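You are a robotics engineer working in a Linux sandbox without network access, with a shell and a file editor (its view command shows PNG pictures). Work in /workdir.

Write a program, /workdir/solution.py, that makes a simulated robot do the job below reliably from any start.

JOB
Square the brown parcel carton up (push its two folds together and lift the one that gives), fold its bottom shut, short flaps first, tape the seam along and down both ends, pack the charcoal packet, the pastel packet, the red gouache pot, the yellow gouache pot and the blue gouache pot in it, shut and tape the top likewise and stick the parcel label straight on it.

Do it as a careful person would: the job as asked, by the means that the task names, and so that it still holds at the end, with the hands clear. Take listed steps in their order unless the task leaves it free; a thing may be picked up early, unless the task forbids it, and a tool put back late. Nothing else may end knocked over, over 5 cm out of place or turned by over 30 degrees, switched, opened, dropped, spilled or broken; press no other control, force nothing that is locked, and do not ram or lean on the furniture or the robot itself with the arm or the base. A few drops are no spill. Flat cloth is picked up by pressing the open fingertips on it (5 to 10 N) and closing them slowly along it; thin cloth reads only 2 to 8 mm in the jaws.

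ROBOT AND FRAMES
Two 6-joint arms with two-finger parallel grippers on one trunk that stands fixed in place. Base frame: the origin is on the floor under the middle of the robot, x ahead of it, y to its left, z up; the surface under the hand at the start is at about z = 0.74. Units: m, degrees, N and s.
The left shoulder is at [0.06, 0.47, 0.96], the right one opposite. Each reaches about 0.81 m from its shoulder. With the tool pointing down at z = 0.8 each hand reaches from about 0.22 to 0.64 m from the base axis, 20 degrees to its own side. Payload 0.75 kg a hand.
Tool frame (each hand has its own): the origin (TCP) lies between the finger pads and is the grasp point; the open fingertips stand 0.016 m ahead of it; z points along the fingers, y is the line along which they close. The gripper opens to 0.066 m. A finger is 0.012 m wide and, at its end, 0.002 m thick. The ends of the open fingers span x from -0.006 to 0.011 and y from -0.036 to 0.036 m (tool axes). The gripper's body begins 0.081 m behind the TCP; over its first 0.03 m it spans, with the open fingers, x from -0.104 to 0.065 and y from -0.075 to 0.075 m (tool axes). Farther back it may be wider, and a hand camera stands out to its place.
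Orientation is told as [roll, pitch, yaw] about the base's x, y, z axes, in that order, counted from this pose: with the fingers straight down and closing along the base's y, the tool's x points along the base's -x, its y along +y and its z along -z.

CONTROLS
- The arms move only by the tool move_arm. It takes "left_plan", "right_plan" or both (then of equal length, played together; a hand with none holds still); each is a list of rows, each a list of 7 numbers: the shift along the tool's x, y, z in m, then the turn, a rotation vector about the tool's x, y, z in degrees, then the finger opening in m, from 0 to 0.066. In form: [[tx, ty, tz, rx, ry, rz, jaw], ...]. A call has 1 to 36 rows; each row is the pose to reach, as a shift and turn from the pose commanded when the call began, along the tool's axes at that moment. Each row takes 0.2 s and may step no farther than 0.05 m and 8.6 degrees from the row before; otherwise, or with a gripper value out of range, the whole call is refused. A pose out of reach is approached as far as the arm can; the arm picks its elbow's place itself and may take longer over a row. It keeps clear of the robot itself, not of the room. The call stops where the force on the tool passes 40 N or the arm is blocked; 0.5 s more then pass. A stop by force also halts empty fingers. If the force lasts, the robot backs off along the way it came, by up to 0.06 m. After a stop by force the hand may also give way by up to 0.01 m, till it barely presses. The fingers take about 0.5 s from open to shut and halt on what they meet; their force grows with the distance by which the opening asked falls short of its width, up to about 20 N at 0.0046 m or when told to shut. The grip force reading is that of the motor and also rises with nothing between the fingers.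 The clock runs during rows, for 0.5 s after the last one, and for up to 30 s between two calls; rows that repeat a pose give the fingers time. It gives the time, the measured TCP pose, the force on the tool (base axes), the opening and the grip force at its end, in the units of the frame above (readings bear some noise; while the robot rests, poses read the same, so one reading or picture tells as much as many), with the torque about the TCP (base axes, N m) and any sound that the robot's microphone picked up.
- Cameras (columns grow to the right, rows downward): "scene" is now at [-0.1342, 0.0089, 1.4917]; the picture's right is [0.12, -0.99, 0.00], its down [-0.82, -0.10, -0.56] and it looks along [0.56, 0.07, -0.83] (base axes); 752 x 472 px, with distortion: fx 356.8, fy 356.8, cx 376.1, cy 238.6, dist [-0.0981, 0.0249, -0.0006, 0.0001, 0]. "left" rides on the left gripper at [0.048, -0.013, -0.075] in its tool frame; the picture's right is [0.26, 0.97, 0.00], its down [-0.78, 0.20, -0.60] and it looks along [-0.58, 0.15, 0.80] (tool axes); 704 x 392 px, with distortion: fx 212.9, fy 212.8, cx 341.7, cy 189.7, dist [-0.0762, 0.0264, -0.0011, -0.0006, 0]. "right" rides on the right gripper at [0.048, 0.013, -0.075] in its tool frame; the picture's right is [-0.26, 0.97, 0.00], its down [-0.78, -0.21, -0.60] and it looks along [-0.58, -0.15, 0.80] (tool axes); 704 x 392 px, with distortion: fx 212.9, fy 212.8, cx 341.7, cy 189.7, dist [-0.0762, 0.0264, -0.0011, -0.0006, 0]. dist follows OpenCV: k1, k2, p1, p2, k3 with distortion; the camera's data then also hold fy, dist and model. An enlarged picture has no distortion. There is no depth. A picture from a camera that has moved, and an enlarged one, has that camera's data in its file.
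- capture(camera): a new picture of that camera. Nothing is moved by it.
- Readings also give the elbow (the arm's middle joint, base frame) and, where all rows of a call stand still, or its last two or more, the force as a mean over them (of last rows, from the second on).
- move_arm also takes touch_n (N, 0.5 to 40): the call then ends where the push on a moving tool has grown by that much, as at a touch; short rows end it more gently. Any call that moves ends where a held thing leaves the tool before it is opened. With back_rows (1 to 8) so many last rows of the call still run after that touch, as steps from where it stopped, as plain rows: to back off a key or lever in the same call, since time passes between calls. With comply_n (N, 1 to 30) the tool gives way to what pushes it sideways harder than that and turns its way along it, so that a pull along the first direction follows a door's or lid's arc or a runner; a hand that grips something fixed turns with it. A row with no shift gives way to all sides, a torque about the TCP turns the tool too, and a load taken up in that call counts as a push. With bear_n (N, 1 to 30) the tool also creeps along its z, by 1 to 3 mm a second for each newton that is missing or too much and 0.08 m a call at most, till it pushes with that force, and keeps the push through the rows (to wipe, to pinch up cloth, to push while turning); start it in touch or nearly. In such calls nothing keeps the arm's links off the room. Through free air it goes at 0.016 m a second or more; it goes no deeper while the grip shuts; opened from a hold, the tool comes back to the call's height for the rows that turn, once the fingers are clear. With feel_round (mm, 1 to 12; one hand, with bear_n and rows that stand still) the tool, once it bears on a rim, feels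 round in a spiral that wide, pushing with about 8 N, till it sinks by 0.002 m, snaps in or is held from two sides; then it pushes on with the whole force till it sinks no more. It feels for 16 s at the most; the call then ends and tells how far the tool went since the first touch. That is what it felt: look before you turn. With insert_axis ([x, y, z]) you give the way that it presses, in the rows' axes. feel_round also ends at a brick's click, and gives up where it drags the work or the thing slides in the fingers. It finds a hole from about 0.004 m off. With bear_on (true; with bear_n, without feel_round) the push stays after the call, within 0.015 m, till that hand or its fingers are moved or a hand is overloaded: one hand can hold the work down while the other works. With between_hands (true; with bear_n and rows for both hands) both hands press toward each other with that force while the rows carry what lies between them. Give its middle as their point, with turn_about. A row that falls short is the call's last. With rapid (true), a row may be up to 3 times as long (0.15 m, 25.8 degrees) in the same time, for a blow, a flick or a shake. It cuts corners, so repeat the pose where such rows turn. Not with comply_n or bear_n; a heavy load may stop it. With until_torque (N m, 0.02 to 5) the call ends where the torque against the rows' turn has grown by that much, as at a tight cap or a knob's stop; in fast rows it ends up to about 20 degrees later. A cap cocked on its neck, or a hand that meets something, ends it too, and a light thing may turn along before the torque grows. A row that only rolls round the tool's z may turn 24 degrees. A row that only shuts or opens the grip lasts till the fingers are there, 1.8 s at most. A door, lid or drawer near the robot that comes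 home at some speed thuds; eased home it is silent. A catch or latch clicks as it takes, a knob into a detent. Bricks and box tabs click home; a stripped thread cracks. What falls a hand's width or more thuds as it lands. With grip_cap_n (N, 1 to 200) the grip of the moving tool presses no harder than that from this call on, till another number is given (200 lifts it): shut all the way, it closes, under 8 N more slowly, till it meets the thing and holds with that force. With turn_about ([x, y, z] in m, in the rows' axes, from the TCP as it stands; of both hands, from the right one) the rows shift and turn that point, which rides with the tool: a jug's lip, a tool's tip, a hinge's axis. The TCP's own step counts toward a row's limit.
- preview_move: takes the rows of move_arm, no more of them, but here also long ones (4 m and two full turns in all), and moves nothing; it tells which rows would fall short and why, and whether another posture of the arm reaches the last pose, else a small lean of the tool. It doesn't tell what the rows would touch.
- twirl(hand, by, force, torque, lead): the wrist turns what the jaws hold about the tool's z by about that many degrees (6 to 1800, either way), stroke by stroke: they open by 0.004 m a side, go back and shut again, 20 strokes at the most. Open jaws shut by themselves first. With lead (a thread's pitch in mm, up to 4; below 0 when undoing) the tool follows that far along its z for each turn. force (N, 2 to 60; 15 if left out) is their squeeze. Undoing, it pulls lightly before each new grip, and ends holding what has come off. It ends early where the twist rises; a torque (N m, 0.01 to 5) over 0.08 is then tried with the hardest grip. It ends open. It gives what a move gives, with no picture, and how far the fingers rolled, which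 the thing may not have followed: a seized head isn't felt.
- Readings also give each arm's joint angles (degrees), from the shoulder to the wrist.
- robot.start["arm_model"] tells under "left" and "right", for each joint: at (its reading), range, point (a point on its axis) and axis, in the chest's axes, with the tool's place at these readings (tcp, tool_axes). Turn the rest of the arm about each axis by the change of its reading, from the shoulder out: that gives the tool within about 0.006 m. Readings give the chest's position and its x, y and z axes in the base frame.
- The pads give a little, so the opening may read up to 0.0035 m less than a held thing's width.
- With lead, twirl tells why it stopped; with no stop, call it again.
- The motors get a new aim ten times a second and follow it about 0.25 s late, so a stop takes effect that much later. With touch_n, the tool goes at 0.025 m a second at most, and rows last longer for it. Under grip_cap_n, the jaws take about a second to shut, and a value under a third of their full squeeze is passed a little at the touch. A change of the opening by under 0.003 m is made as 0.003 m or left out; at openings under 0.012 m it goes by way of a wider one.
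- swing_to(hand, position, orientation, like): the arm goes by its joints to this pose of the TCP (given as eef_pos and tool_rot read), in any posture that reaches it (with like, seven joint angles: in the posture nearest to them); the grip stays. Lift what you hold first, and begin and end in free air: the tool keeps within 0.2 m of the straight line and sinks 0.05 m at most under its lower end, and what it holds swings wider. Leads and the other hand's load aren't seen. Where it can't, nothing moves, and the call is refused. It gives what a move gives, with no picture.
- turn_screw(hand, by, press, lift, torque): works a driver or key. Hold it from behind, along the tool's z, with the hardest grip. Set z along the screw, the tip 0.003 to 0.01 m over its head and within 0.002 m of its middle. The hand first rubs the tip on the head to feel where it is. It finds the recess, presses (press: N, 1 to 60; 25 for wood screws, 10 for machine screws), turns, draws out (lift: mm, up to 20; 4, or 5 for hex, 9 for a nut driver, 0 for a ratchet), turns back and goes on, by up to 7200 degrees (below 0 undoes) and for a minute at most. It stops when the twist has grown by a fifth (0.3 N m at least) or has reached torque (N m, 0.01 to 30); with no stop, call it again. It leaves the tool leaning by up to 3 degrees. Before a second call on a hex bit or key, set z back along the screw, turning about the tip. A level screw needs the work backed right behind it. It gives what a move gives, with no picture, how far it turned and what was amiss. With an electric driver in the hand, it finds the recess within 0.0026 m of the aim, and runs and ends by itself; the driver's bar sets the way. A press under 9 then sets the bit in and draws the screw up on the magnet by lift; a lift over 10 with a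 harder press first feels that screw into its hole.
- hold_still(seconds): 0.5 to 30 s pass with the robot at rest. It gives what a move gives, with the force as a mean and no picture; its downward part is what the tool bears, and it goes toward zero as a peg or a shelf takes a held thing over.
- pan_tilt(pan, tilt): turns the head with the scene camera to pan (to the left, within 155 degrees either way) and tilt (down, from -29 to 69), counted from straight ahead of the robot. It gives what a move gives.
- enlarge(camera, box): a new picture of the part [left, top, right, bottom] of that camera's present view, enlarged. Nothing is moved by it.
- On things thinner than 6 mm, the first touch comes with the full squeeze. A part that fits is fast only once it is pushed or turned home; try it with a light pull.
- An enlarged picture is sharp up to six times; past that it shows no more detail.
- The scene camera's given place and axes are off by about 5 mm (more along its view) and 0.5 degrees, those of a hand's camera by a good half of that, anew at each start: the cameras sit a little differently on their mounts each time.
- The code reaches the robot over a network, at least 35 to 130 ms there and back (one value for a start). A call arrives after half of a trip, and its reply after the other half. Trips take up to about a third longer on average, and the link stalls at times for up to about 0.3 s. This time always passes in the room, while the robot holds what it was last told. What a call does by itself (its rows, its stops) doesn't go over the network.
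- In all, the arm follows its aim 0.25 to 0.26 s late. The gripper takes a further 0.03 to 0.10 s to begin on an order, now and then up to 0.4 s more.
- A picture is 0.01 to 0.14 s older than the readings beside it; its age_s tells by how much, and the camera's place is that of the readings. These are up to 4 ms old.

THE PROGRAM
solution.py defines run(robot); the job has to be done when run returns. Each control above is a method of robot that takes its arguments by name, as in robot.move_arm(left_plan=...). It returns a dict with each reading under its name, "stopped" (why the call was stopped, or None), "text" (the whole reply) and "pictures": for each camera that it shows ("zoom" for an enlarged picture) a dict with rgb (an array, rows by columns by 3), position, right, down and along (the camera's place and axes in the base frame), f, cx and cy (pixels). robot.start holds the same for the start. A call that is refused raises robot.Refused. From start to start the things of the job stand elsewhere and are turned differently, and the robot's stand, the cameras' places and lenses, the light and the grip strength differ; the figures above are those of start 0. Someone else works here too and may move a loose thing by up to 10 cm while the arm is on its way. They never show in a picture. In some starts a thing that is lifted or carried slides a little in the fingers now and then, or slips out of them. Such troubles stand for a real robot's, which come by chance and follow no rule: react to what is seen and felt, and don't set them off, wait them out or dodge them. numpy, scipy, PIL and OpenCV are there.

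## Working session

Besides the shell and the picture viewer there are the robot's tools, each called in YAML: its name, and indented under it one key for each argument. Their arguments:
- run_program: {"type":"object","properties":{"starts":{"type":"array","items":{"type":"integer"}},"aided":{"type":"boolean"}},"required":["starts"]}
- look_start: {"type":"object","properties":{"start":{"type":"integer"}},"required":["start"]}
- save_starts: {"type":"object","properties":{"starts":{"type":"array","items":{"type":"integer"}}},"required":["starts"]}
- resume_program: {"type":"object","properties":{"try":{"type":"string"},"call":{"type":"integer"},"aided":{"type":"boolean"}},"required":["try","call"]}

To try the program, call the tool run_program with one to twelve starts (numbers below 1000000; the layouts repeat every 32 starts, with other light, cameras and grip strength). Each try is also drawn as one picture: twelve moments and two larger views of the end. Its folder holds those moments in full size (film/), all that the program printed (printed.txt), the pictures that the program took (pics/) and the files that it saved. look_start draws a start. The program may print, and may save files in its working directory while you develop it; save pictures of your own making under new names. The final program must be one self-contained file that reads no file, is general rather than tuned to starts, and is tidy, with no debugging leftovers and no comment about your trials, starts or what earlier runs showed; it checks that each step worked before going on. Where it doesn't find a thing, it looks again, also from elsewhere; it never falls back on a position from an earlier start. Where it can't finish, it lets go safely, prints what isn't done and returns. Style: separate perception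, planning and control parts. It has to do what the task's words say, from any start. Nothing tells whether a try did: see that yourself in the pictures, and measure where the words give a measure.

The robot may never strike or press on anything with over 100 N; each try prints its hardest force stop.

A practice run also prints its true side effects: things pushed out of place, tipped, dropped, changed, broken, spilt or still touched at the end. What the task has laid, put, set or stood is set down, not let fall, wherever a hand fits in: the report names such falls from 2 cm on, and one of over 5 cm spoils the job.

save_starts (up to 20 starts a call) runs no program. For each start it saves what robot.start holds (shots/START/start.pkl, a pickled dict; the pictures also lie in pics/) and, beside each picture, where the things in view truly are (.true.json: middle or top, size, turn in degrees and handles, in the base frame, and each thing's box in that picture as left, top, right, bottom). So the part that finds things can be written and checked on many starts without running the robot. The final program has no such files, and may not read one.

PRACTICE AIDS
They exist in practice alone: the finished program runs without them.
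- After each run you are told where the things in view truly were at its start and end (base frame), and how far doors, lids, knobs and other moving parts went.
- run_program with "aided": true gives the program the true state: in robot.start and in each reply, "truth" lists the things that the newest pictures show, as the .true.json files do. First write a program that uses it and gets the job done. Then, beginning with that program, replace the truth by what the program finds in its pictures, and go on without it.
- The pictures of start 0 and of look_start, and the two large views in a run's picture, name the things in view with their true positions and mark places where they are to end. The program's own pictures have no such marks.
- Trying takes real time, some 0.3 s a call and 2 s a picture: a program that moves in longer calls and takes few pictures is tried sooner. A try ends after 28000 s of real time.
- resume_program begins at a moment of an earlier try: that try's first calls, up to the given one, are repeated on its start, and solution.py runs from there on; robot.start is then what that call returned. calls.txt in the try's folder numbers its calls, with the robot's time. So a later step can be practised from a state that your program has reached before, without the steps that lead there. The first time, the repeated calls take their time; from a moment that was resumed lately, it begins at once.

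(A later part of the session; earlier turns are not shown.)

```bash
cd /workdir; sed -n '1835,$p' solution.py
```

```text
    def return_gun(self):
        self.bring_carton(LABELLING_PLACE, 0.02, 8)
        self.gun = self.eyes.find(GUN, self.gun[:2, 3])
        self.draw_gun(self.gun_home)

    def draw_gun(self, goal):
        """Slides the lying gun over the table."""
        self.grasp_gun(drawing_hold, FULL_GRIP, [drawing_hold(goal)])
        self.arms.follow({RIGHT: drawing_hold(goal)}, step=0.012)
        self.let_go_of_gun()
        self.gun = self.eyes.find(GUN, goal[:2, 3])
        if not close(self.gun, goal, 0.02, 12):
            raise Trouble("the gun has not come along")

    def settle_gun(self):
        """Sees to it that the gun lies at its resting place, between the carton and the label feeder."""
        self.gun = self.eyes.find(GUN, self.gun_rest[:2, 3])
        if not close(self.gun, self.gun_rest, 0.014, 6):
            self.draw_gun(self.gun_rest)

    def grasp_gun(self, hold, force, later):
        """Takes the lying gun by its handle, in a posture that also suits later poses."""
        arms = self.arms
        arms.grip({RIGHT: JAW_OPEN})
        self.gun = self.hover(GUN, self.gun, lambda gun: {RIGHT: [raised(hold(gun), 0.1), hold(gun), *later]})
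        self.gun_home = self.gun if self.gun_home is None else self.gun_home
        arms.follow({RIGHT: [raised(hold(self.gun), 0.05), hold(self.gun)]}, step=0.015)
        arms.grip({RIGHT: 0.0}, force)
        if abs(arms.width(RIGHT) - HANDLE_WIDTH) > 0.005:
            raise Trouble("the gun's handle is not in the jaws")

    def let_go_of_gun(self):
        self.hold_gun(None)
        self.arms.grip({RIGHT: JAW_OPEN})
        self.arms.follow({RIGHT: raised(self.arms.wanted(RIGHT), np.clip(0.95 - self.arms.wanted(RIGHT)[2, 3], 0.02, 0.12))})
        self.arms.park(RIGHT)

    # Squaring -------------------------------------------------------------------------

    def square(self):
        if self.carton is None or self.carton.angle < 15:
            self.carton = Tube.of(self.lay_carton_ready(), 2)
        self.open_carton(self.carton.flat, max(self.carton.angle - 8, 2), FOLD_HEIGHTS[self.failures % len(FOLD_HEIGHTS)])
        self.look_at_carton(*[Tube.of(self.carton.flat, angle) for angle in (2, 30)])
        if self.carton.angle < 55:
            raise Trouble("the carton does not stay open")

    def lay_carton_ready(self):
        """Slides the flat carton to where the fingers can get at both folds. Gives its frame."""
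        arms, eyes = self.arms, self.eyes
        arms.grip({hand: JAW_OPEN for hand in HANDS})
        flat = eyes.find(FLAT_CARTON, *WORK_AREA[FLAT_CARTON])
        eyes.learn_backdrop(FLAT_CARTON.at(flat))
        goal = squaring_place(eyes.room(FLAT_CARTON.at(flat)))
        for attempt in range(TRIES):
            if close(flat, goal, 0.008 + 0.004 * attempt, 3 + attempt):
                return flat
            flat = self.hover(FLAT_CARTON, flat, lambda frame: both(on_flat_carton, [frame, frame, goal], [0.08, 0, 0]))
            arms.follow(both(on_flat_carton, [flat] * 2, [0.02, -0.004]), step=0.012)
            arms.follow(both(on_flat_carton, [goal], [-0.004]), step=0.012, angle=2)
            arms.follow(both(on_flat_carton, [goal], [0.08]))
            flat = eyes.find(FLAT_CARTON, goal[:2, 3], 0.15)
        raise Trouble("the flat carton cannot be slid into the clear")

    def open_carton(self, flat, start, height):
        """Pushes the folds together and lifts the right one, to well beyond square for the creases to set."""
        arms, flat_still = self.arms, start < 5
        heights = {LEFT: 0.0, RIGHT: height}

        def folds(angles, squeezes=(None,)):
            return both(lambda hand, angle, squeeze: at_fold(hand, flat, angle, squeeze, heights[hand]),
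                        angles, itertools.cycle(squeezes))

        def squeezed():
            return (arms.lag(RIGHT) - arms.lag(LEFT)) @ flat[:3, 0]

        beside = {hand: path[0] for hand, path in folds([start], [-0.012]).items()}
        later = folds(np.linspace(start, OVERBEND, 6))
        self.go_to_carton({hand: JAW_OPEN for hand in HANDS}, {hand: [raised(beside[hand], 0.08)] + later[hand] for hand in HANDS})
        arms.follow({hand: raised(beside[hand], 0.02) for hand in HANDS})
        for hand in HANDS if flat_still else [LEFT]:
            self.feel_table(hand, beside[hand])
        for gap in np.linspace(0.012, 0.003, 6):
            arms.follow(folds([start], [-gap]), step=0.005, hold=1)
            for hand in HANDS:
                excess = arms.measured(hand)[2, 3] - beside[hand][2, 3]
                heights[hand] -= np.clip(excess, -0.001, 0.002) * (abs(excess) > 0.0007)
        arms.follow(folds([start]), step=0.005, hold=1)
        angle = start
        for rising in np.array_split(np.arange(start + 2, 91, 2), 5):
            if squeezed() > (0.05 if angle < 50 else 0.03) or angle < 40 and flat_still and squeezed() < 0.012:
                break
            arms.follow(folds(rising), step=0.012)
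            angle = rising[-1]
        else:
            arms.follow(folds(np.arange(90, OVERBEND + 1, 5)), step=0.012)
            arms.wait(30)
            back = np.arange(OVERBEND - 5, 84, -5)
            arms.follow(folds(back, np.interp(back, [90, 110], [0.002, 0.007])), step=0.015)
            start = angle = 85
        if angle > start:
            arms.follow(folds(np.linspace(angle, start, 8), [0.004]), step=0.015)
        arms.follow({hand: off_fold(hand, arms.wanted(hand), flat) for hand in HANDS}, step=0.012)
        self.carton = Tube.of(flat, 75)

    # Moving the carton ----------------------------------------------------------------

    def stand_up(self, goal):
        """Takes the lying carton by its near short flaps, squares it and stands it up."""
        if isinstance(self.carton, Tube):
            self.look_at_carton()
            lying = self.carton
            try:
                self.carry_by_flaps(standing_up(replace(lying, angle=90).frame, goal), lying.angle)
            finally:
                self.withdraw()
                self.look_at_carton(Carton(goal), lying)
        if isinstance(self.carton, Tube):
            raise Trouble("the carton is still lying")

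    def carry_by_flaps(self, frames, angle=90.0):
        """Pinches both short flaps, takes the carton through the frames and leaves it there."""
        arms, carton, count = self.arms, self.carton.frame, len(frames)
        approach = both(round_short_flap, [raised(carton, 0.06), carton, carton], [angle] * 3, [0] * 3, [0.065, 0.05, 0])
        carrying = both(round_short_flap, frames, [90] * count, [0, 0] + [10] * (count - 2))
        self.go_to_carton({hand: 0.055 for hand in HANDS}, {hand: approach[hand] + carrying[hand] for hand in HANDS})
        arms.follow(approach, step=0.02)
        arms.grip({hand: 0.0 for hand in HANDS}, GENTLE_GRIP)
        if not all(0.001 < arms.width(hand) < 0.007 for hand in HANDS):
            raise Trouble("a flap is not in the jaws")
        arms.follow(carrying, step=0.016, angle=3.5, despite_slip=True)
        arms.grip({hand: PUSHING_JAW for hand in HANDS})
        arms.follow(both(round_short_flap, frames[-1:], [90], [10], [0.055]))
        self.park()

    def carry_by_walls(self, hold, frames):
        """Squeezes the carton between the hands, takes it through the frames and leaves it there."""
        arms, frame = self.arms, self.carton.frame

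        def holding(frames, gap):
            return both(hold.at, frames, [gap] * len(frames))

        approach = {hand: hold.way_to(hand, frame) for hand in HANDS}
        self.go_to_carton({hand: hold.jaw for hand in HANDS},
                          {hand: approach[hand] + holding(frames, 0.0)[hand] for hand in HANDS})
        arms.follow(approach)
        gap = -hold.squeeze
        arms.follow(holding([frame], gap), step=0.008, hold=1)
        for first in range(0, len(frames), 4):
            give = (arms.lag(RIGHT) - arms.lag(LEFT)) @ frame[:3, 0] / 2
            if first and give < 0.3 * hold.squeeze:
                break
            gap = np.clip(gap + give - hold.squeeze, -hold.squeeze - 0.012, -hold.squeeze + 0.004)
            arms.follow(holding(frames[first:first + 4], gap), step=0.015, angle=3.5)
            frame = frames[first:first + 4][-1]
        arms.follow(holding([frame], 0.015), step=0.012)
        arms.follow({hand: hold.way_to(hand, frame)[::-1] for hand in HANDS})
        self.park()

    def bring_carton(self, spot, distance, angle):
        """Sees to it that the standing carton is near enough to a place."""
        goal = standing(spot, self.carton.frame[2, 3])
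        for attempt in range(TRIES):
            if close(self.look_at_carton(), goal, distance + 0.004 * attempt, angle + attempt):
                return
            frames = sliding(self.carton.frame, goal)
            if max(self.carton.short) < 45:
                self.carry_by_flaps([raised(frame, 0.003) for frame in frames] + [goal])
            else:
                self.carry_by_walls(sliding_hold(frames), frames)
            self.carton = replace(self.carton, frame=goal)
        raise Trouble("the carton cannot be brought into place")

    def tip_over(self):
        if isinstance(self.carton, Carton):
            self.bring_carton(TIPPING_PLACE, 0.02, 8)
            frames = tipping(self.carton.frame)
            self.carry_by_walls(TIPPING_HOLD, frames)
            self.look_at_carton(Tube(*frames[-1][:2, 3], yaw_of(frames[-1]), 90, shut=True))
        if isinstance(self.carton, Carton):
            raise Trouble("the carton is still standing")

    # Folding --------------------------------------------------------------------------

    def seal(self, folding_place, taping_place):
        """Folds the upper flaps shut and tapes them."""
        if max(self.carton.long) > 30:
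            self.look_at_carton(*self.carton.sprung())
        if max(self.carton.long) < 30:
            self.fold_short_flaps(folding_place)
            self.untaped, self.passes = {stroke: np.zeros(3) for stroke in STROKES}, Counter()
        if self.untaped:
            self.park()
            self.settle_gun()
            self.bring_carton(clear_of_gun(taping_place, self.gun), 0.012, 5)
            loose = min(self.carton.long) < 80 or not self.passes
            if loose:
                self.fold_long_flaps()
            else:
                self.steady_lid()
            self.take_gun()
            self.tape(astride=loose)
            self.withdraw()
        self.inspect_tape()

    def fold_short_flaps(self, spot):
        """Bends the short flaps in well beyond level, for them to stay about level."""
        self.bring_carton(spot, 0.03, 12)
        arms, carton = self.arms, self.carton.frame
        catches = {hand: 0 for hand in HANDS}

        def pushing(first, last):
            angles = np.linspace(first, last, abs(last - first) // 10 + 1)
            return {hand: [on_short_flap(hand, carton @ pose(FLAP_SIDESTEPS[catches[hand]] * Y), angle) for angle in angles]
                    for hand in HANDS}

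        self.go_to_carton({hand: PUSHING_JAW for hand in HANDS},
                          {hand: [raised(path[0], 0.06)] + path for hand, path in pushing(-20, SHORT_OVERBEND).items()})
        arms.follow(pushing(-20, 50), step=0.015)
        self.carton = replace(self.carton, short=(90, 90))
        while True:
            arms.follow(pushing(50, 140), step=0.015)
            caught = [hand for hand in HANDS if arms.lag(hand)[2] > 0.02]
            if not caught:
                arms.follow(pushing(140, SHORT_OVERBEND), step=0.015)
                arms.wait(10 + 10 * min(self.failures, 2))
                arms.follow(pushing(SHORT_OVERBEND, 140))
            arms.follow(pushing(140, 50))
            if not caught or any(catches[hand] + 1 == len(FLAP_SIDESTEPS) for hand in caught):
                break
            catches.update({hand: catches[hand] + 1 for hand in caught})
        arms.follow({hand: raised(arms.wanted(hand), 0.06) for hand in HANDS})
        if caught:
            raise Trouble("a short flap does not fold in")

    def spread_long_flaps(self, spot):
        """Bends the long flaps outward, to make room for the hands between them."""
        self.bring_carton(spot, 0.03, 12)
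        if max(self.carton.long) < -12:
            return
        arms, carton = self.arms, self.carton.frame
        outward = np.linspace(-22, 72, 12)
        paths = both(spreading, [raised(carton, 0.05)] + [carton] * 12, np.r_[outward[0], outward])
        self.go_to_carton({hand: 0.0 for hand in HANDS}, paths)
        arms.follow(paths, step=0.015)
        arms.follow(both(spreading, [carton] * 3 + [raised(carton, 0.05)], [50, 30, 10, 0]))
        self.carton = replace(self.carton, long=(-SPREAD, -SPREAD))
        self.look_at_carton()
        if max(self.carton.long) > -8:
            raise Trouble("a long flap still stands in the way")

    def fold_long_flaps(self):
        """Folds the long flaps shut, and leaves the left hand holding both down."""
        arms, carton = self.arms, self.carton.frame
        start = min(*self.carton.long, 0)
        inward = np.linspace(start - 10, 90, 14)
        paths = both(on_long_flap, [raised(carton, 0.08)] + [carton] * 15, np.r_[inward[0], inward[0], inward],
                     [0.3 * start / 1000 - 0.012] * 2 + [0.0] * 14)
        self.go_to_carton({LEFT: HOLDING_JAW, RIGHT: PUSHING_JAW}, paths)
        arms.follow(paths, step=0.015, tries=1)
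        self.carton = replace(self.carton, long=(60, 60))
        arms.follow(both(on_long_flap, [carton], [90], [0.014]), step=0.005, hold=10)
        shut = replace(self.carton, long=(90, 90))
        self.carton = self.eyes.carton(shut) or shut
        carton = self.carton.frame
        arms.follow({LEFT: [on_long_flap(LEFT, carton, 90, 0.008), astride_seam(carton, 0.008), astride_seam(carton, 0.016)]},
                    step=0.012)
        arms.busy.add(LEFT)
        arms.follow({RIGHT: raised(arms.wanted(RIGHT), 0.075)})
        arms.park(RIGHT)
        if arms.lag(LEFT)[2] > 0.028:
            raise Trouble("the long flaps do not shut")

    def steady_lid(self):
        """Puts the left hand beside a seam that stays shut by itself."""
        path = [beside_seam(self.carton.frame, depth) for depth in (-0.08, -0.02, 0.016)]
        self.go_to_carton({LEFT: HOLDING_JAW}, {LEFT: path})
        self.arms.follow({LEFT: path}, step=0.015)
        self.arms.busy.add(LEFT)

    # Packing --------------------------------------------------------------------------

    def pack(self, good):
        """Takes one of the goods from the board, and sets it down in its slot."""
        self.bring_carton(PACKING_PLACE, 0.03, 14)
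        arms, eyes, carton, grip = self.arms, self.eyes, self.carton.frame, goods_grip(good, self.failures > 0)
        others = [eyes.spot(other, *WORK_AREA[other]) for other in GOODS[GOODS.index(good) + 1:]]
        shape = eyes.shape_of(good, *WORK_AREA[good]) if self.failures else good
        found = eyes.find(shape, *WORK_AREA[good])
        if within(carton, found):
            return
        way_in = [frame @ grip for frame in into_slot(good, carton)]

        def way_down(frame):
            hold = goods_hold(shape, frame, grip, carton, [other for other in others if other is not None])
            return [drawn_in(LEFT, raised(hold, CLEAR_OF_FLAPS - frame[2, 3])), raised(hold, 0.05), hold]

        arms.grip({LEFT: JAW_OPEN})
        found = self.hover(shape, found, lambda frame: {LEFT: way_down(frame) + way_down(frame)[:1] + way_in})
        high, above, hold = way_down(found)
        arms.follow({LEFT: [high, above]}, hold=1)
        arms.take_up_lag(LEFT)
        seen = eyes.spot(shape, found[:2, 3], 0.11)
        if seen is not None and moved(seen, found, 0.014, 15):
            raise Trouble(f"the {good.name} has been moved")
        arms.follow({LEFT: hold}, step=0.012)
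        if arms.lag(LEFT)[2] > 0.007:
            raise Trouble(f"a finger has come down on the {good.name}")
        arms.grip({LEFT: 0.0}, GENTLE_GRIP)
        if not 0.034 < arms.width(LEFT) < 0.056:
            raise Trouble(f"the {good.name} is not in the jaws")
        try:
            arms.follow({LEFT: [high, *way_in[:3]]}, step=0.02, hold=1)
        except Slipped:
            raise
        except Trouble:
            arms.follow({LEFT: [way_in[0], high, hold]})
            raise
        arms.take_up_lag(LEFT)
        arms.follow({LEFT: raised(way_in[3], 0.003 + 0.012 * (self.failures > 0))}, step=0.008)
        arms.feel_down(LEFT, 0.008 + 0.012 * (self.failures > 0))
        arms.grip({LEFT: arms.width(LEFT) + 0.009})
        arms.follow({LEFT: [raised(way_in[3], 0.03), way_in[1], way_in[0]]}, step=0.015)

    # Taping ---------------------------------------------------------------------------

    def take_gun(self):
        """Lifts the gun in a light grip, so that it swings down onto its rest, and then grips it hard."""
        arms, carton = self.arms, self.carton.frame
        strokes = [gun_on(carton, *waypoint) for stroke in STROKES for waypoint in stroke.coming]
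        for _ in range(TRIES):
            way = way_to_seam(self.gun, carton)
            self.grasp_gun(gun_hold, SWINGING_GRIP, lifting(self.gun) + [frame @ gun_grip() for frame in way + strokes])
            self.hold_gun((GUN_HANG, GUN_SLIDE))
            try:
                arms.follow({RIGHT: lifting(self.gun)}, step=0.015, hold=3)
                arms.grip({RIGHT: 0.0}, FULL_GRIP)
                self.move_gun(way_to_seam(self.gun, carton))
                self.look_at_held_gun(sideways=True)
                if abs(self.hang[0] - GUN_HANG) < 7:
                    return
                self.put_gun_down()
            except Slipped:
                self.let_go_of_gun()
            self.settle_gun()
        raise Trouble("the gun keeps sliding in the jaws")

    def hold_gun(self, hang):
        """Notes how the gun hangs in the right hand, or with None that it does not."""
        self.hang, self.grip = hang, None if hang is None else gun_grip(*hang)
        self.arms.load[RIGHT] = NO_LOAD if hang is None else (GUN_MASS, place(invert(self.grip), GUN_WEIGHT_AT))
        (self.arms.busy.discard if hang is None else self.arms.busy.add)(RIGHT)

    def look_at_held_gun(self, sideways):
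        """How far the gun has slid along its handle shows only where the camera sees it from the side."""
        seen = self.eyes.held_gun(self.hang, (5, 0.008 * sideways))
        self.hold_gun(self.hang if seen is None else seen)

    def move_gun(self, frames, **options):
        self.arms.follow({RIGHT: [frame @ self.grip for frame in frames]}, **options)

    def roll(self, waypoints, shift, **options):
        seam = self.carton.frame @ pose(shift)
        self.move_gun([gun_on(seam, *waypoint) for waypoint in waypoints], **options)

    def held_gun_frame(self):
        return self.arms.wanted(RIGHT) @ invert(self.grip)

    def roller_lag(self):
        roller = place(invert(self.grip), ROLLER)
        return place(self.arms.measured(RIGHT), roller) - place(self.arms.wanted(RIGHT), roller)

    def stroke(self, stroke, shift):
        """Lays tape along one face. Gives how often it is heard to come off the roll."""
        arms, pressing, rolling = self.arms, np.array(stroke.pressing, float), np.array(stroke.rolling)
        normal = unit(self.carton.frame[:3, :3] @ (pressing[0] * -X if pressing[0] else Z))
        self.roll(stroke.coming, shift, step=0.015)
        arms.anchor(RIGHT)
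        self.look_at_held_gun(sideways=False)
        depth, heard = -0.016, arms.sounds.count("rip")
        self.roll([stroke.coming[-1], rolling[0] + depth * pressing], shift, step=0.01, hold=1)
        arms.take_up_lag(RIGHT)
        while depth < stroke.deepest and self.roller_lag() @ normal < stroke.firm:
            depth += np.clip(0.6 * (stroke.firm - self.roller_lag() @ normal), 0.004, 0.006)
            self.roll([rolling[0] + depth * pressing], shift, step=0.005, hold=1)
        leaving = stroke.leaving
        for waypoint in rolling:
            self.roll([waypoint + depth * pressing], shift, step=0.007, angle=3)
            if np.linalg.norm(np.cross(self.roller_lag(), normal)) > SNAGGED_LAG:
                leaving = stroke.coming[::-1]
                break
            depth = min(depth + np.clip(stroke.firm - self.roller_lag() @ normal, 0.0, 0.002), stroke.deepest + 0.004)
        self.roll(leaving, shift, step=0.012)
        return arms.sounds.count("rip") - heard

    def tape(self, astride):
        """Tapes the seam that the left hand holds shut, and goes again over what is seen to have stayed bare."""
        arms, eyes = self.arms, self.eyes
        for _ in range(3):
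            self.carton = eyes.carton(self.carton, behind=gun_bulk(self.held_gun_frame())) or self.carton
            carton = self.carton.frame
            for stroke in [stroke for stroke in STROKES if stroke in self.untaped]:
                if stroke in STROKES[2:] and astride:
                    if ALONG_FAR_HALF in self.untaped:
                        break
                    arms.follow({LEFT: [astride_seam(carton, -0.02), beside_seam(carton, -0.02), beside_seam(carton, 0.016)]},
                                step=0.015)
                    astride = False
                sidestep = stroke.sidesteps[self.passes[stroke] % len(stroke.sidesteps)]
                self.passes[stroke] += 1
                if self.stroke(stroke, self.untaped[stroke] + sidestep * Y) > 1:
                    del self.untaped[stroke]
            self.move_gun(off_carton(carton, self.held_gun_frame()) + [beyond_carton(carton)])
            self.review_tape(eyes.look(place(carton, LID * Z), 0.17), STROKES[1:])
            if not self.untaped:
                return
            self.look_at_held_gun(sideways=True)

    def review_tape(self, view, strokes):
        """Notes which of the strokes a picture shows to be done, and shifts the others toward their bare spots.

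        Tells whether it shows that of all of them.
        """
        telling = True
        for stroke in strokes:
            shown = [taped(view, self.carton.frame, spot, stroke.contrast) for spot in stroke.spots]
            bare = [spot for spot, covered in zip(stroke.spots, shown) if covered is False]
            if bare:
                self.untaped[stroke] = np.clip(np.mean(bare, axis=0) - np.mean(stroke.spots, axis=0), -0.008, 0.008)
            elif None in shown:
                telling = False
            else:
                self.untaped.pop(stroke, None)
        return telling

    def inspect_tape(self):
        """Looks over the whole length of the tape, with the hands off the carton."""
        arms, carton = self.arms, self.look_at_carton(*self.carton.sprung())
        self.review_tape(self.eyes.look(place(carton, LID * Z), 0.17), STROKES[1:])
        way = behind_far_wall(carton)
        arms.grip({RIGHT: JAW_OPEN})
        arms.travel(RIGHT, way)
        for tool in way[1:]:
            arms.follow({RIGHT: tool})
            if self.review_tape(self.eyes.look_from(RIGHT), [UP_FAR_WALL]):
                break
        arms.follow({RIGHT: way[0]})
        self.park()
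        if self.untaped:
            raise Trouble("the tape has not taken all along")

    def put_gun_down(self):
        """Stands the gun on its roller and lowers the handle, in a light grip that lets it swing back."""
        arms, carton = self.arms, self.carton.frame
        way = way_to_seam(self.gun_rest, carton)[::-1]
        leaving = off_carton(carton, arms.wanted(RIGHT) @ invert(gun_grip())) + way[:1]
        arms.follow({RIGHT: [frame @ gun_grip() for frame in leaving]})
        self.look_at_held_gun(sideways=True)
        arms.follow({RIGHT: [frame @ gun_grip() for frame in way]})
        touching_down, *lowering = laying_down(self.gun_rest, *self.hang)
        arms.follow({RIGHT: [raised(touching_down, 0.09), raised(touching_down, 0.01)]})
        arms.follow({RIGHT: raised(touching_down, -0.004)}, step=0.005)
        arms.grip({RIGHT: 0.0}, SWINGING_GRIP)
        arms.load[RIGHT] = NO_LOAD
        arms.follow({RIGHT: lowering}, step=0.012)
        self.let_go_of_gun()

    # Labelling ------------------------------------------------------------------------

    def peel_label(self, later):
        """Pinches the end of the label that stands out from its feeder, and peels it off."""
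        arms = self.arms
        arms.grip({RIGHT: 0.03})
        label = self.hover(LABEL, self.eyes.find(LABEL, *WORK_AREA[LABEL]),
                           lambda frame: {RIGHT: to_label(frame) + peeling(frame) + later})
        arms.follow({RIGHT: to_label(label)[:3]}, step=0.015, hold=1)
        arms.take_up_lag(RIGHT)
        arms.follow({RIGHT: to_label(label)[2:]}, step=0.008, hold=1)
        arms.grip({RIGHT: 0.0}, FULL_GRIP)
        arms.busy.add(RIGHT)
        arms.follow({RIGHT: peeling(label)}, step=0.008)

    def stick_label(self):
        spot = label_place(self.look_at_carton())
        if not (self.failures and self.eyes.stuck_label(spot) is not None):
            self.peel_label([frame @ label_grip() for frame in [raised(laying(spot)[0], 0.06)] + laying(spot)])
            self.carton = self.eyes.carton(self.carton) or self.carton
            self.lay_label(label_place(self.carton.frame))

    def lay_label(self, spot):
        """Lays the label on from its free end, which the left hand then holds while the right one lets go."""
        arms, eyes, grip, frames = self.arms, self.eyes, label_grip(), laying(spot)
        arms.follow({RIGHT: raised(frames[0], 0.06) @ grip})
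        for height in (0.035, 0.018):
            arms.follow({RIGHT: raised(frames[0], height) @ grip}, step=0.008, hold=1)
            arms.take_up_lag(RIGHT)
            seen = eyes.held_label()
            if seen is None and eyes.spot(LABEL, *WORK_AREA[LABEL]) is not None:
                raise Trouble("the label has stayed on its feeder")
            grip = grip if seen is None else seen
        arms.follow({RIGHT: [frame @ grip for frame in [raised(frames[0], 0.012)] + frames]}, step=0.005)
        pressing = [on_label(spot, 0.015, depth, PUSHING_JAW) for depth in (-0.08, -0.01, 0.006)]
        arms.grip({LEFT: PUSHING_JAW})
        arms.travel(LEFT, pressing)
        arms.follow({LEFT: pressing}, step=0.012)
        arms.busy.discard(RIGHT)
        arms.grip({RIGHT: 0.012})
        arms.follow({RIGHT: off_label(arms.wanted(RIGHT), spot)}, step=0.006)
        arms.follow({LEFT: pressing[0]})

    def press_label(self):
        """Presses the label down spot by spot, and checks that it lies straight."""
        arms, label = self.arms, self.find_stuck_label()
        for jaw in (0.022, 0.056):
            dabs = dabbing(label, jaw)
            arms.grip({LEFT: jaw})
            arms.travel(LEFT, [raised(dabs[0][0], 0.05), *dabs[0], *dabs[-1]])
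            for over, on in dabs:
                arms.follow({LEFT: [raised(arms.wanted(LEFT), 0.015), over, on]}, step=0.012, hold=1)
            arms.follow({LEFT: raised(arms.wanted(LEFT), 0.06)})
        if not close(self.find_stuck_label(), label_place(self.carton.frame), 0.03, 6):
            raise Trouble("the label is not straight")

    def find_stuck_label(self):
        label = self.eyes.stuck_label(label_place(self.look_at_carton()))
        if label is None:
            raise Trouble("the label is not on the carton")
        return label


def run(robot):
    job = Job(robot)
    steps = job.steps()
    for index, (name, step) in enumerate(steps):
        try:
            job.attempt(step)
        except Trouble as trouble:
            print(f"Stopped because {trouble}. Not done: {', '.join(name for name, _ in steps[index:])}.")
            return
    print("The parcel is packed, taped and labelled.")
```

```bash
cd /workdir; cp solution.py dev/final_072.py
grep -n "DEV\|tru(\|fr(\|print(" solution.py; sed -n 1700,1722p solution.py
```

```text
2372:            print(f"Stopped because {trouble}. Not done: {', '.join(name for name, _ in steps[index:])}.")
2374:    print("The parcel is packed, taped and labelled.")


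def dabbing(label, jaw):
    """Pairs of hand poses over and on the label, all along it; rubbing would drag the light carton along."""
    return [[on_label(label, along, depth, jaw) for depth in (-0.01, 0.005)] for along in np.linspace(0.048, -0.048, 5)]


# ======================================================================================
# The job
# ======================================================================================

WORK_AREA = {FLAT_CARTON: ([0.37, 0.03], 0.17), GUN: ([0.38, -0.27], 0.16), LABEL: ([0.42, -0.42], 0.15),
             **{good: ([0.41, 0.41], 0.2) for good in GOODS}}
ATTEMPTS, TRIES = 8, 5  # of a whole step, and of a part of it


class Job:
    """Each step begins with a look, so that it can be tried again after any trouble."""

    def __init__(self, robot):
        self.arms = Arms(robot)
        self.eyes = Eyes(self.arms)
        self.gun = self.gun_home = self.gun_rest = self.hang = self.grip = self.carton = None
```

run_program:
  starts: [16,17,18,19,20,21,22,23,24,25]

```text
start 16: the program ran to its end; ended at 1415 s after 671 calls; force stops 0; side effects: none; picture: runs/072_start16/film.png
truly, at the start (base frame, m): brown parcel carton middle [0.377, 0.145, 0.742], turned -89.0 degrees; charcoal packet middle [0.536, 0.395, 0.76], turned -88.0 degrees; brown parcel carton inside top [0.332, 0.144, 0.828], turned -89.0 degrees; pastel packet middle [0.451, 0.393, 0.759], turned -88.0 degrees; red gouache pot middle [0.287, 0.342, 0.774], turned -88.0 degrees; yellow gouache pot middle [0.284, 0.432, 0.774], turned -88.0 degrees; blue gouache pot middle [0.361, 0.39, 0.774], turned -88.0 degrees; parcel label middle [0.472, -0.427, 0.815], turned -72.0 degrees; brown parcel carton back wall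 middle [0.38, -0.025, 0.752], turned to 178.0 degrees (shut 90.0, open 0.0); brown parcel carton back bottom flap middle [0.286, -0.027, 0.752], turned to 0.0 degrees (shut 90.0, open 0.0); brown parcel carton back top flap middle [0.474, -0.023, 0.752], turned to 0.0 degrees (shut 90.0, open 0.0); brown parcel carton front bottom flap middle [0.283, 0.143, 0.742], turned to 0.0 degrees (shut 90.0, open 0.0); brown parcel carton left wall middle [0.376, 0.18, 0.749], turned to 2.0 degrees (shut 90.0, open 0.0); brown parcel carton left bottom flap middle [0.286, 0.178, 0.749], turned to 0.0 degrees (shut 90.0, open 0.0); brown parcel carton front top flap middle [0.47, 0.147, 0.742], turned to 0.0 degrees (shut 90.0, open 0.0); brown parcel carton left top flap middle [0.466, 0.182, 0.749], turned to 0.0 degrees (shut 90.0, open 0.0)
truly, at the end (base frame, m): brown parcel carton middle [0.434, -0.002, 0.792], turned -104.0 degrees; charcoal packet middle [0.363, 0.076, 0.759], turned -9.0 degrees; brown parcel carton inside top [0.35, 0.018, 0.748], turned -104.0 degrees; pastel packet middle [0.334, -0.029, 0.758], turned -15.0 degrees; red gouache pot middle [0.402, 0.005, 0.769], turned -73.0 degrees; yellow gouache pot middle [0.302, 0.033, 0.77], turned -110.0 degrees; blue gouache pot middle [0.352, 0.019, 0.769], turned -101.0 degrees; parcel label middle [0.394, 0.005, 0.845], turned -14.0 degrees; parcel goods board middle [0.411, 0.391, 0.744], turned -88.0 degrees; brown parcel carton left top flap middle [0.368, 0.097, 0.839], turned to 90.0 degrees (shut 90.0, open 0.0); brown parcel carton left wall middle [0.379, 0.138, 0.792], turned to 91.1 degrees (shut 90.0, open 0.0); brown parcel carton right top flap middle [0.332, -0.057, 0.839], turned to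 90.0 degrees (shut 90.0, open 0.0); red tape gun middle [0.413, -0.252, 0.769], turned -4.0 degrees; brown parcel carton right wall middle [0.321, -0.098, 0.792], turned to 91.1 degrees (shut 90.0, open 0.0); label feeder middle [0.497, -0.419, 0.777], turned -72.0 degrees; brown parcel carton back top flap middle [0.308, 0.032, 0.843], turned to 90.0 degrees (shut 90.0, open 0.0)
truly, parts that move: brown parcel carton back wall turns from 90 (shut) to 0 (open) degrees: 178 at the start, 45 to 178 on the way, 88.9 at the end; brown parcel carton back bottom flap turns from 90 (shut) to 0 (open) degrees: 0 at the start, 0 to 90.4 on the way, 90 at the end; brown parcel carton back top flap turns from 90 (shut) to 0 (open) degrees: 0 at the start, -56.6 to 90.3 on the way, 90 at the end; brown parcel carton front bottom flap turns from 90 (shut) to 0 (open) degrees: 0 at the start, 0 to 90.4 on the way, 90 at the end; brown parcel carton left wall turns from 90 (shut) to 0 (open) degrees: 2 at the start, 2 to 135 on the way, 91.1 at the end; brown parcel carton left bottom flap turns from 90 (shut) to 0 (open) degrees: 0 at the start, -8.9 to 156.3 on the way, 89.7 at the end; brown parcel carton front top flap turns from 90 (shut) to 0 (open) degrees: 0 at the start, -58.7 to 90.3 on the way, 90.2 at the end; brown parcel carton left top flap turns from 90 (shut) to 0 (open) degrees: 0 at the start, -8.8 to 141.6 on the way, 90 at the end
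The parcel is packed, taped and labelled.

start 17: the program ran to its end; ended at 753 s after 335 calls; force stops 3, the hardest at 54 N; side effects: none; picture: runs/072_start17/film.png
truly, at the start (base frame, m): brown parcel carton middle [0.39, 0.138, 0.742], turned -90.0 degrees; charcoal packet middle [0.534, 0.363, 0.76], turned -114.0 degrees; brown parcel carton inside top [0.345, 0.138, 0.828], turned -90.0 degrees; pastel packet middle [0.456, 0.398, 0.759], turned -114.0 degrees; red gouache pot middle [0.288, 0.424, 0.774], turned -114.0 degrees; yellow gouache pot middle [0.325, 0.506, 0.774], turned -114.0 degrees; blue gouache pot middle [0.374, 0.435, 0.774], turned -114.0 degrees; parcel label middle [0.434, -0.412, 0.815], turned -90.0 degrees; brown parcel carton back bottom flap middle [0.296, -0.032, 0.752], turned to 0.0 degrees (shut 90.0, open 0.0); brown parcel carton front bottom flap middle [0.296, 0.138, 0.742], turned to 0.0 degrees (shut 90.0, open 0.0); brown parcel carton left bottom flap middle [0.3, 0.173, 0.749], turned to 0.0 degrees (shut 90.0, open 0.0); brown parcel carton back wall middle [0.39, -0.032, 0.752], turned to 178.0 degrees (shut 90.0, open 0.0); brown parcel carton left wall middle [0.39, 0.173, 0.749], turned to 2.0 degrees (shut 90.0, open 0.0); brown parcel carton back top flap middle [0.484, -0.032, 0.752], turned to 0.0 degrees (shut 90.0, open 0.0); brown parcel carton front top flap middle [0.484, 0.138, 0.742], turned to 0.0 degrees (shut 90.0, open 0.0); brown parcel carton left top flap middle [0.48, 0.173, 0.749], turned to 0.0 degrees (shut 90.0, open 0.0)
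truly, at the end (base frame, m): brown parcel carton middle [0.329, -0.255, 0.876], turned 14.0 degrees; charcoal packet middle [0.534, 0.363, 0.76], turned -114.0 degrees; brown parcel carton inside top [0.308, -0.171, 0.921], turned 14.0 degrees; pastel packet middle [0.456, 0.398, 0.759], turned -114.0 degrees; red gouache pot middle [0.288, 0.424, 0.774], turned -114.0 degrees; yellow gouache pot middle [0.325, 0.506, 0.774], turned -114.0 degrees; blue gouache pot middle [0.374, 0.435, 0.774], turned -114.0 degrees; parcel label middle [0.434, -0.412, 0.815], turned -90.0 degrees; brown parcel carton front bottom flap middle [0.322, -0.227, 0.959], turned to 42.2 degrees (shut 90.0, open 0.0); label feeder middle [0.46, -0.412, 0.777], turned -90.0 degrees; brown parcel carton right bottom flap middle [0.387, -0.149, 0.92], turned to 94.1 degrees (shut 90.0, open 0.0); red tape gun middle [0.334, -0.348, 0.769], turned 35.0 degrees; parcel goods board middle [0.42, 0.414, 0.744], turned -114.0 degrees; brown parcel carton left bottom flap middle [0.235, -0.191, 0.921], turned to 93.1 degrees (shut 90.0, open 0.0); brown parcel carton right wall middle [0.429, -0.14, 0.876], turned to 87.7 degrees (shut 90.0, open 0.0); brown parcel carton front top flap middle [0.329, -0.254, 0.783], turned to 0.9 degrees (shut 90.0, open 0.0)
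truly, parts that move: brown parcel carton back bottom flap turns from 90 (shut) to 0 (open) degrees: 0 at the start, 0 to 25.9 on the way, 13.9 at the end; brown parcel carton front bottom flap turns from 90 (shut) to 0 (open) degrees: 0 at the start, 0 to 78.2 on the way, 42.2 at the end; brown parcel carton left bottom flap turns from 90 (shut) to 0 (open) degrees: 0 at the start, -8.2 to 153.5 on the way, 93.1 at the end; brown parcel carton back wall turns from 90 (shut) to 0 (open) degrees: 178 at the start, 45 to 178 on the way, 92.3 at the end; brown parcel carton left wall turns from 90 (shut) to 0 (open) degrees: 2 at the start, 2 to 135 on the way, 87.7 at the end; brown parcel carton back top flap turns from 90 (shut) to 0 (open) degrees: 0 at the start, -2.6 to 2.2 on the way, 0.2 at the end; brown parcel carton front top flap turns from 90 (shut) to 0 (open) degrees: 0 at the start, 0 to 8.3 on the way, 0.9 at the end; brown parcel carton left top flap turns from 90 (shut) to 0 (open) degrees: 0 at the start, 0 to 0 on the way, 0 at the end
Stopped because the tape gun does not stay put. Not done: shutting and taping the bottom, tipping the carton over, standing it upright, spreading its flaps, packing the charcoal packet, packing the pastel packet, packing the red gouache pot, packing the yellow gouache pot, packing the blue gouache pot, shutting and taping the top, putting the tape gun back, sticking the label on, pressing the label down.

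start 18: the program ran to its end; ended at 853 s after 459 calls; force stops 0; side effects: none; picture: runs/072_start18/film.png
truly, at the start (base frame, m): brown parcel carton middle [0.325, 0.094, 0.742], turned -79.0 degrees; charcoal packet middle [0.241, 0.369, 0.76], turned 81.0 degrees; brown parcel carton inside top [0.281, 0.086, 0.828], turned -79.0 degrees; pastel packet middle [0.325, 0.356, 0.759], turned 81.0 degrees; red gouache pot middle [0.495, 0.375, 0.774], turned 81.0 degrees; yellow gouache pot middle [0.481, 0.286, 0.774], turned 81.0 degrees; blue gouache pot middle [0.414, 0.342, 0.774], turned 81.0 degrees; parcel label middle [0.439, -0.48, 0.815], turned -73.0 degrees; brown parcel carton back wall middle [0.356, -0.073, 0.752], turned to 178.0 degrees (shut 90.0, open 0.0); brown parcel carton back top flap middle [0.449, -0.056, 0.752], turned to 0.0 degrees (shut 90.0, open 0.0); brown parcel carton back bottom flap middle [0.264, -0.091, 0.752], turned to 0.0 degrees (shut 90.0, open 0.0); brown parcel carton left wall middle [0.318, 0.128, 0.749], turned to 2.0 degrees (shut 90.0, open 0.0); brown parcel carton front top flap middle [0.417, 0.111, 0.742], turned to 0.0 degrees (shut 90.0, open 0.0); brown parcel carton front bottom flap middle [0.233, 0.076, 0.742], turned to 0.0 degrees (shut 90.0, open 0.0); brown parcel carton left top flap middle [0.407, 0.145, 0.749], turned to 0.0 degrees (shut 90.0, open 0.0); brown parcel carton left bottom flap middle [0.23, 0.112, 0.749], turned to 0.0 degrees (shut 90.0, open 0.0)
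truly, at the end (base frame, m): brown parcel carton middle [0.445, 0.032, 0.792], turned -99.0 degrees; charcoal packet middle [0.242, 0.369, 0.76], turned 81.0 degrees; brown parcel carton inside top [0.359, 0.044, 0.748], turned -99.0 degrees; pastel packet middle [0.326, 0.356, 0.759], turned 81.0 degrees; red gouache pot middle [0.496, 0.375, 0.774], turned 81.0 degrees; yellow gouache pot middle [0.482, 0.284, 0.774], turned 90.0 degrees; blue gouache pot middle [0.415, 0.342, 0.774], turned 81.0 degrees; parcel label middle [0.439, -0.48, 0.815], turned -73.0 degrees; label feeder middle [0.464, -0.473, 0.777], turned -73.0 degrees; red tape gun middle [0.35, -0.304, 0.769], turned 0.0 degrees; parcel goods board middle [0.365, 0.35, 0.744], turned 81.0 degrees; brown parcel carton left top flap middle [0.378, 0.168, 0.882], turned to -0.9 degrees (shut 90.0, open 0.0); small canvas middle [0.63, 0.72, 0.869], turned -3.0 degrees; brown parcel carton right top flap middle [0.342, -0.074, 0.882], turned to -0.8 degrees (shut 90.0, open 0.0); brown parcel carton left wall middle [0.378, 0.168, 0.792], turned to 91.8 degrees (shut 90.0, open 0.0); carton leaflet middle [0.712, -0.312, 0.873], turned -103.0 degrees
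truly, parts that move: brown parcel carton back wall turns from 90 (shut) to 0 (open) degrees: 178 at the start, 45 to 178 on the way, 88.2 at the end; brown parcel carton back top flap turns from 90 (shut) to 0 (open) degrees: 0 at the start, -56.4 to 3 on the way, -26.1 at the end; brown parcel carton back bottom flap turns from 90 (shut) to 0 (open) degrees: 0 at the start, 0 to 90.4 on the way, 90.3 at the end; brown parcel carton left wall turns from 90 (shut) to 0 (open) degrees: 2 at the start, 2 to 135 on the way, 91.8 at the end; brown parcel carton front top flap turns from 90 (shut) to 0 (open) degrees: 0 at the start, -58.8 to 2.9 on the way, -27.3 at the end; brown parcel carton front bottom flap turns from 90 (shut) to 0 (open) degrees: 0 at the start, 0 to 90.4 on the way, 90.2 at the end; brown parcel carton left top flap turns from 90 (shut) to 0 (open) degrees: 0 at the start, -8.5 to 0.1 on the way, -0.9 at the end; brown parcel carton left bottom flap turns from 90 (shut) to 0 (open) degrees: 0 at the start, -9.2 to 157.5 on the way, 92.7 at the end
Stopped because something is in the way of the hands. Not done: packing the charcoal packet, packing the pastel packet, packing the red gouache pot, packing the yellow gouache pot, packing the blue gouache pot, shutting and taping the top, putting the tape gun back, sticking the label on, pressing the label down.

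start 19: the program ran to its end; ended at 1429 s after 675 calls; force stops 0; side effects: none; picture: runs/072_start19/film.png
truly, at the start (base frame, m): brown parcel carton middle [0.39, 0.088, 0.742], turned -90.0 degrees; charcoal packet middle [0.319, 0.443, 0.76], turned 60.0 degrees; brown parcel carton inside top [0.345, 0.088, 0.828], turned -90.0 degrees; pastel packet middle [0.392, 0.4, 0.759], turned 60.0 degrees; red gouache pot middle [0.557, 0.355, 0.774], turned 60.0 degrees; yellow gouache pot middle [0.512, 0.278, 0.774], turned 60.0 degrees; blue gouache pot middle [0.47, 0.355, 0.774], turned 60.0 degrees; parcel label middle [0.483, -0.494, 0.815], turned -65.0 degrees; brown parcel carton back wall middle [0.39, -0.082, 0.752], turned to 178.0 degrees (shut 90.0, open 0.0); brown parcel carton back bottom flap middle [0.296, -0.082, 0.752], turned to 0.0 degrees (shut 90.0, open 0.0); brown parcel carton front bottom flap middle [0.296, 0.088, 0.742], turned to 0.0 degrees (shut 90.0, open 0.0); brown parcel carton left wall middle [0.39, 0.123, 0.749], turned to 2.0 degrees (shut 90.0, open 0.0); brown parcel carton left bottom flap middle [0.3, 0.123, 0.749], turned to 0.0 degrees (shut 90.0, open 0.0); brown parcel carton back top flap middle [0.484, -0.082, 0.752], turned to 0.0 degrees (shut 90.0, open 0.0); brown parcel carton front top flap middle [0.484, 0.088, 0.742], turned to 0.0 degrees (shut 90.0, open 0.0); brown parcel carton left top flap middle [0.48, 0.123, 0.749], turned to 0.0 degrees (shut 90.0, open 0.0)
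truly, at the end (base frame, m): brown parcel carton middle [0.435, -0.008, 0.792], turned -105.0 degrees; charcoal packet middle [0.366, 0.066, 0.759], turned -12.0 degrees; brown parcel carton inside top [0.351, 0.014, 0.748], turned -105.0 degrees; pastel packet middle [0.33, -0.034, 0.758], turned -14.0 degrees; red gouache pot middle [0.397, -0.003, 0.769], turned 89.0 degrees; yellow gouache pot middle [0.295, 0.028, 0.769], turned 44.0 degrees; blue gouache pot middle [0.347, 0.013, 0.769], turned 48.0 degrees; parcel label middle [0.388, -0.006, 0.845], turned -14.0 degrees; parcel goods board middle [0.427, 0.38, 0.744], turned 60.0 degrees; brown parcel carton left top flap middle [0.37, 0.092, 0.839], turned to 90.0 degrees (shut 90.0, open 0.0); brown parcel carton left wall middle [0.382, 0.133, 0.792], turned to 91.1 degrees (shut 90.0, open 0.0); brown parcel carton right top flap middle [0.332, -0.061, 0.839], turned to 90.0 degrees (shut 90.0, open 0.0); red tape gun middle [0.418, -0.298, 0.769], turned -5.0 degrees; brown parcel carton right wall middle [0.32, -0.102, 0.792], turned to 91.1 degrees (shut 90.0, open 0.0)
truly, parts that move: brown parcel carton back wall turns from 90 (shut) to 0 (open) degrees: 178 at the start, 45 to 178 on the way, 88.9 at the end; brown parcel carton back bottom flap turns from 90 (shut) to 0 (open) degrees: 0 at the start, 0 to 90.4 on the way, 90 at the end; brown parcel carton front bottom flap turns from 90 (shut) to 0 (open) degrees: 0 at the start, 0 to 90.4 on the way, 90 at the end; brown parcel carton left wall turns from 90 (shut) to 0 (open) degrees: 2 at the start, 2 to 135 on the way, 91.1 at the end; brown parcel carton left bottom flap turns from 90 (shut) to 0 (open) degrees: 0 at the start, -9.2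 to 154 on the way, 89.7 at the end; brown parcel carton back top flap turns from 90 (shut) to 0 (open) degrees: 0 at the start, -57.7 to 90.3 on the way, 90 at the end; brown parcel carton front top flap turns from 90 (shut) to 0 (open) degrees: 0 at the start, -57.3 to 90.3 on the way, 90.2 at the end; brown parcel carton left top flap turns from 90 (shut) to 0 (open) degrees: 0 at the start, -8.9 to 141.5 on the way, 90 at the end
The parcel is packed, taped and labelled.

start 20: the program ran to its end; ended at 1427 s after 690 calls; force stops 0; side effects: none; picture: runs/072_start20/film.png
truly, at the start (base frame, m): brown parcel carton middle [0.386, 0.103, 0.742], turned -69.0 degrees; charcoal packet middle [0.542, 0.382, 0.76], turned -84.0 degrees; brown parcel carton inside top [0.344, 0.087, 0.828], turned -69.0 degrees; pastel packet middle [0.458, 0.372, 0.759], turned -84.0 degrees; red gouache pot middle [0.299, 0.309, 0.774], turned -84.0 degrees; yellow gouache pot middle [0.289, 0.398, 0.774], turned -84.0 degrees; blue gouache pot middle [0.369, 0.362, 0.774], turned -84.0 degrees; parcel label middle [0.422, -0.474, 0.815], turned -101.0 degrees; brown parcel carton back bottom flap middle [0.358, -0.089, 0.752], turned to 0.0 degrees (shut 90.0, open 0.0); brown parcel carton back wall middle [0.446, -0.056, 0.752], turned to 178.0 degrees (shut 90.0, open 0.0); brown parcel carton front bottom flap middle [0.298, 0.07, 0.742], turned to 0.0 degrees (shut 90.0, open 0.0); brown parcel carton left bottom flap middle [0.29, 0.104, 0.749], turned to 0.0 degrees (shut 90.0, open 0.0); brown parcel carton left wall middle [0.374, 0.136, 0.749], turned to 2.0 degrees (shut 90.0, open 0.0); brown parcel carton back top flap middle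 [0.534, -0.023, 0.752], turned to 0.0 degrees (shut 90.0, open 0.0); brown parcel carton front top flap middle [0.474, 0.136, 0.742], turned to 0.0 degrees (shut 90.0, open 0.0); brown parcel carton left top flap middle [0.458, 0.168, 0.749], turned to 0.0 degrees (shut 90.0, open 0.0)
truly, at the end (base frame, m): brown parcel carton middle [0.438, -0.007, 0.792], turned -104.0 degrees; charcoal packet middle [0.373, 0.073, 0.759], turned -16.0 degrees; brown parcel carton inside top [0.354, 0.015, 0.748], turned -104.0 degrees; pastel packet middle [0.341, -0.038, 0.758], turned -16.0 degrees; red gouache pot middle [0.41, 0.006, 0.769], turned -95.0 degrees; yellow gouache pot middle [0.307, 0.03, 0.77], turned -98.0 degrees; blue gouache pot middle [0.358, 0.015, 0.769], turned -101.0 degrees; parcel label middle [0.395, 0.002, 0.845], turned -15.0 degrees; parcel goods board middle [0.418, 0.367, 0.744], turned -84.0 degrees; brown parcel carton right top flap middle [0.336, -0.06, 0.839], turned to 90.0 degrees (shut 90.0, open 0.0); brown parcel carton left top flap middle [0.373, 0.093, 0.839], turned to 90.0 degrees (shut 90.0, open 0.0); red tape gun middle [0.384, -0.27, 0.769], turned 8.0 degrees; brown parcel carton left wall middle [0.385, 0.135, 0.792], turned to 91.1 degrees (shut 90.0, open 0.0); brown parcel carton right wall middle [0.325, -0.102, 0.792], turned to 91.1 degrees (shut 90.0, open 0.0); brown parcel carton front top flap middle [0.397, 0.004, 0.843], turned to 90.2 degrees (shut 90.0, open 0.0); label feeder middle [0.448, -0.479, 0.777], turned -101.0 degrees
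truly, parts that move: brown parcel carton back bottom flap turns from 90 (shut) to 0 (open) degrees: 0 at the start, 0 to 90.4 on the way, 90 at the end; brown parcel carton back wall turns from 90 (shut) to 0 (open) degrees: 178 at the start, 45 to 178 on the way, 88.9 at the end; brown parcel carton front bottom flap turns from 90 (shut) to 0 (open) degrees: 0 at the start, 0 to 90.4 on the way, 90 at the end; brown parcel carton left bottom flap turns from 90 (shut) to 0 (open) degrees: 0 at the start, -9 to 155.3 on the way, 89.7 at the end; brown parcel carton left wall turns from 90 (shut) to 0 (open) degrees: 2 at the start, 2 to 135 on the way, 91.1 at the end; brown parcel carton back top flap turns from 90 (shut) to 0 (open) degrees: 0 at the start, -51.1 to 90.3 on the way, 90.1 at the end; brown parcel carton front top flap turns from 90 (shut) to 0 (open) degrees: 0 at the start, -60.5 to 90.3 on the way, 90.2 at the end; brown parcel carton left top flap turns from 90 (shut) to 0 (open) degrees: 0 at the start, -8.7 to 141.6 on the way, 90 at the end
The parcel is packed, taped and labelled.

start 21: the program ran to its end; ended at 1887 s after 954 calls; force stops 0; side effects: none; picture: runs/072_start21/film.png
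truly, at the start (base frame, m): brown parcel carton middle [0.402, 0.164, 0.742], turned -83.0 degrees; charcoal packet middle [0.553, 0.415, 0.76], turned -86.0 degrees; brown parcel carton inside top [0.358, 0.159, 0.828], turned -83.0 degrees; pastel packet middle [0.468, 0.409, 0.759], turned -86.0 degrees; red gouache pot middle [0.306, 0.354, 0.774], turned -86.0 degrees; yellow gouache pot middle [0.301, 0.444, 0.774], turned -86.0 degrees; blue gouache pot middle [0.378, 0.404, 0.774], turned -86.0 degrees; brown parcel carton back bottom flap middle [0.331, -0.016, 0.752], turned to 0.0 degrees (shut 90.0, open 0.0); parcel goods board middle [0.428, 0.407, 0.744], turned -86.0 degrees; brown parcel carton back wall middle [0.424, -0.004, 0.752], turned to 178.0 degrees (shut 90.0, open 0.0); brown parcel carton front bottom flap middle [0.309, 0.153, 0.742], turned to 0.0 degrees (shut 90.0, open 0.0); brown parcel carton left wall middle [0.398, 0.199, 0.749], turned to 2.0 degrees (shut 90.0, open 0.0); brown parcel carton left bottom flap middle [0.309, 0.188, 0.749], turned to 0.0 degrees (shut 90.0, open 0.0); brown parcel carton left top flap middle [0.487, 0.211, 0.749], turned to 0.0 degrees (shut 90.0, open 0.0); brown parcel carton back top flap middle [0.517, 0.008, 0.752], turned to 0.0 degrees (shut 90.0, open 0.0); red tape gun middle [0.378, -0.217, 0.769], turned 1.0 degrees
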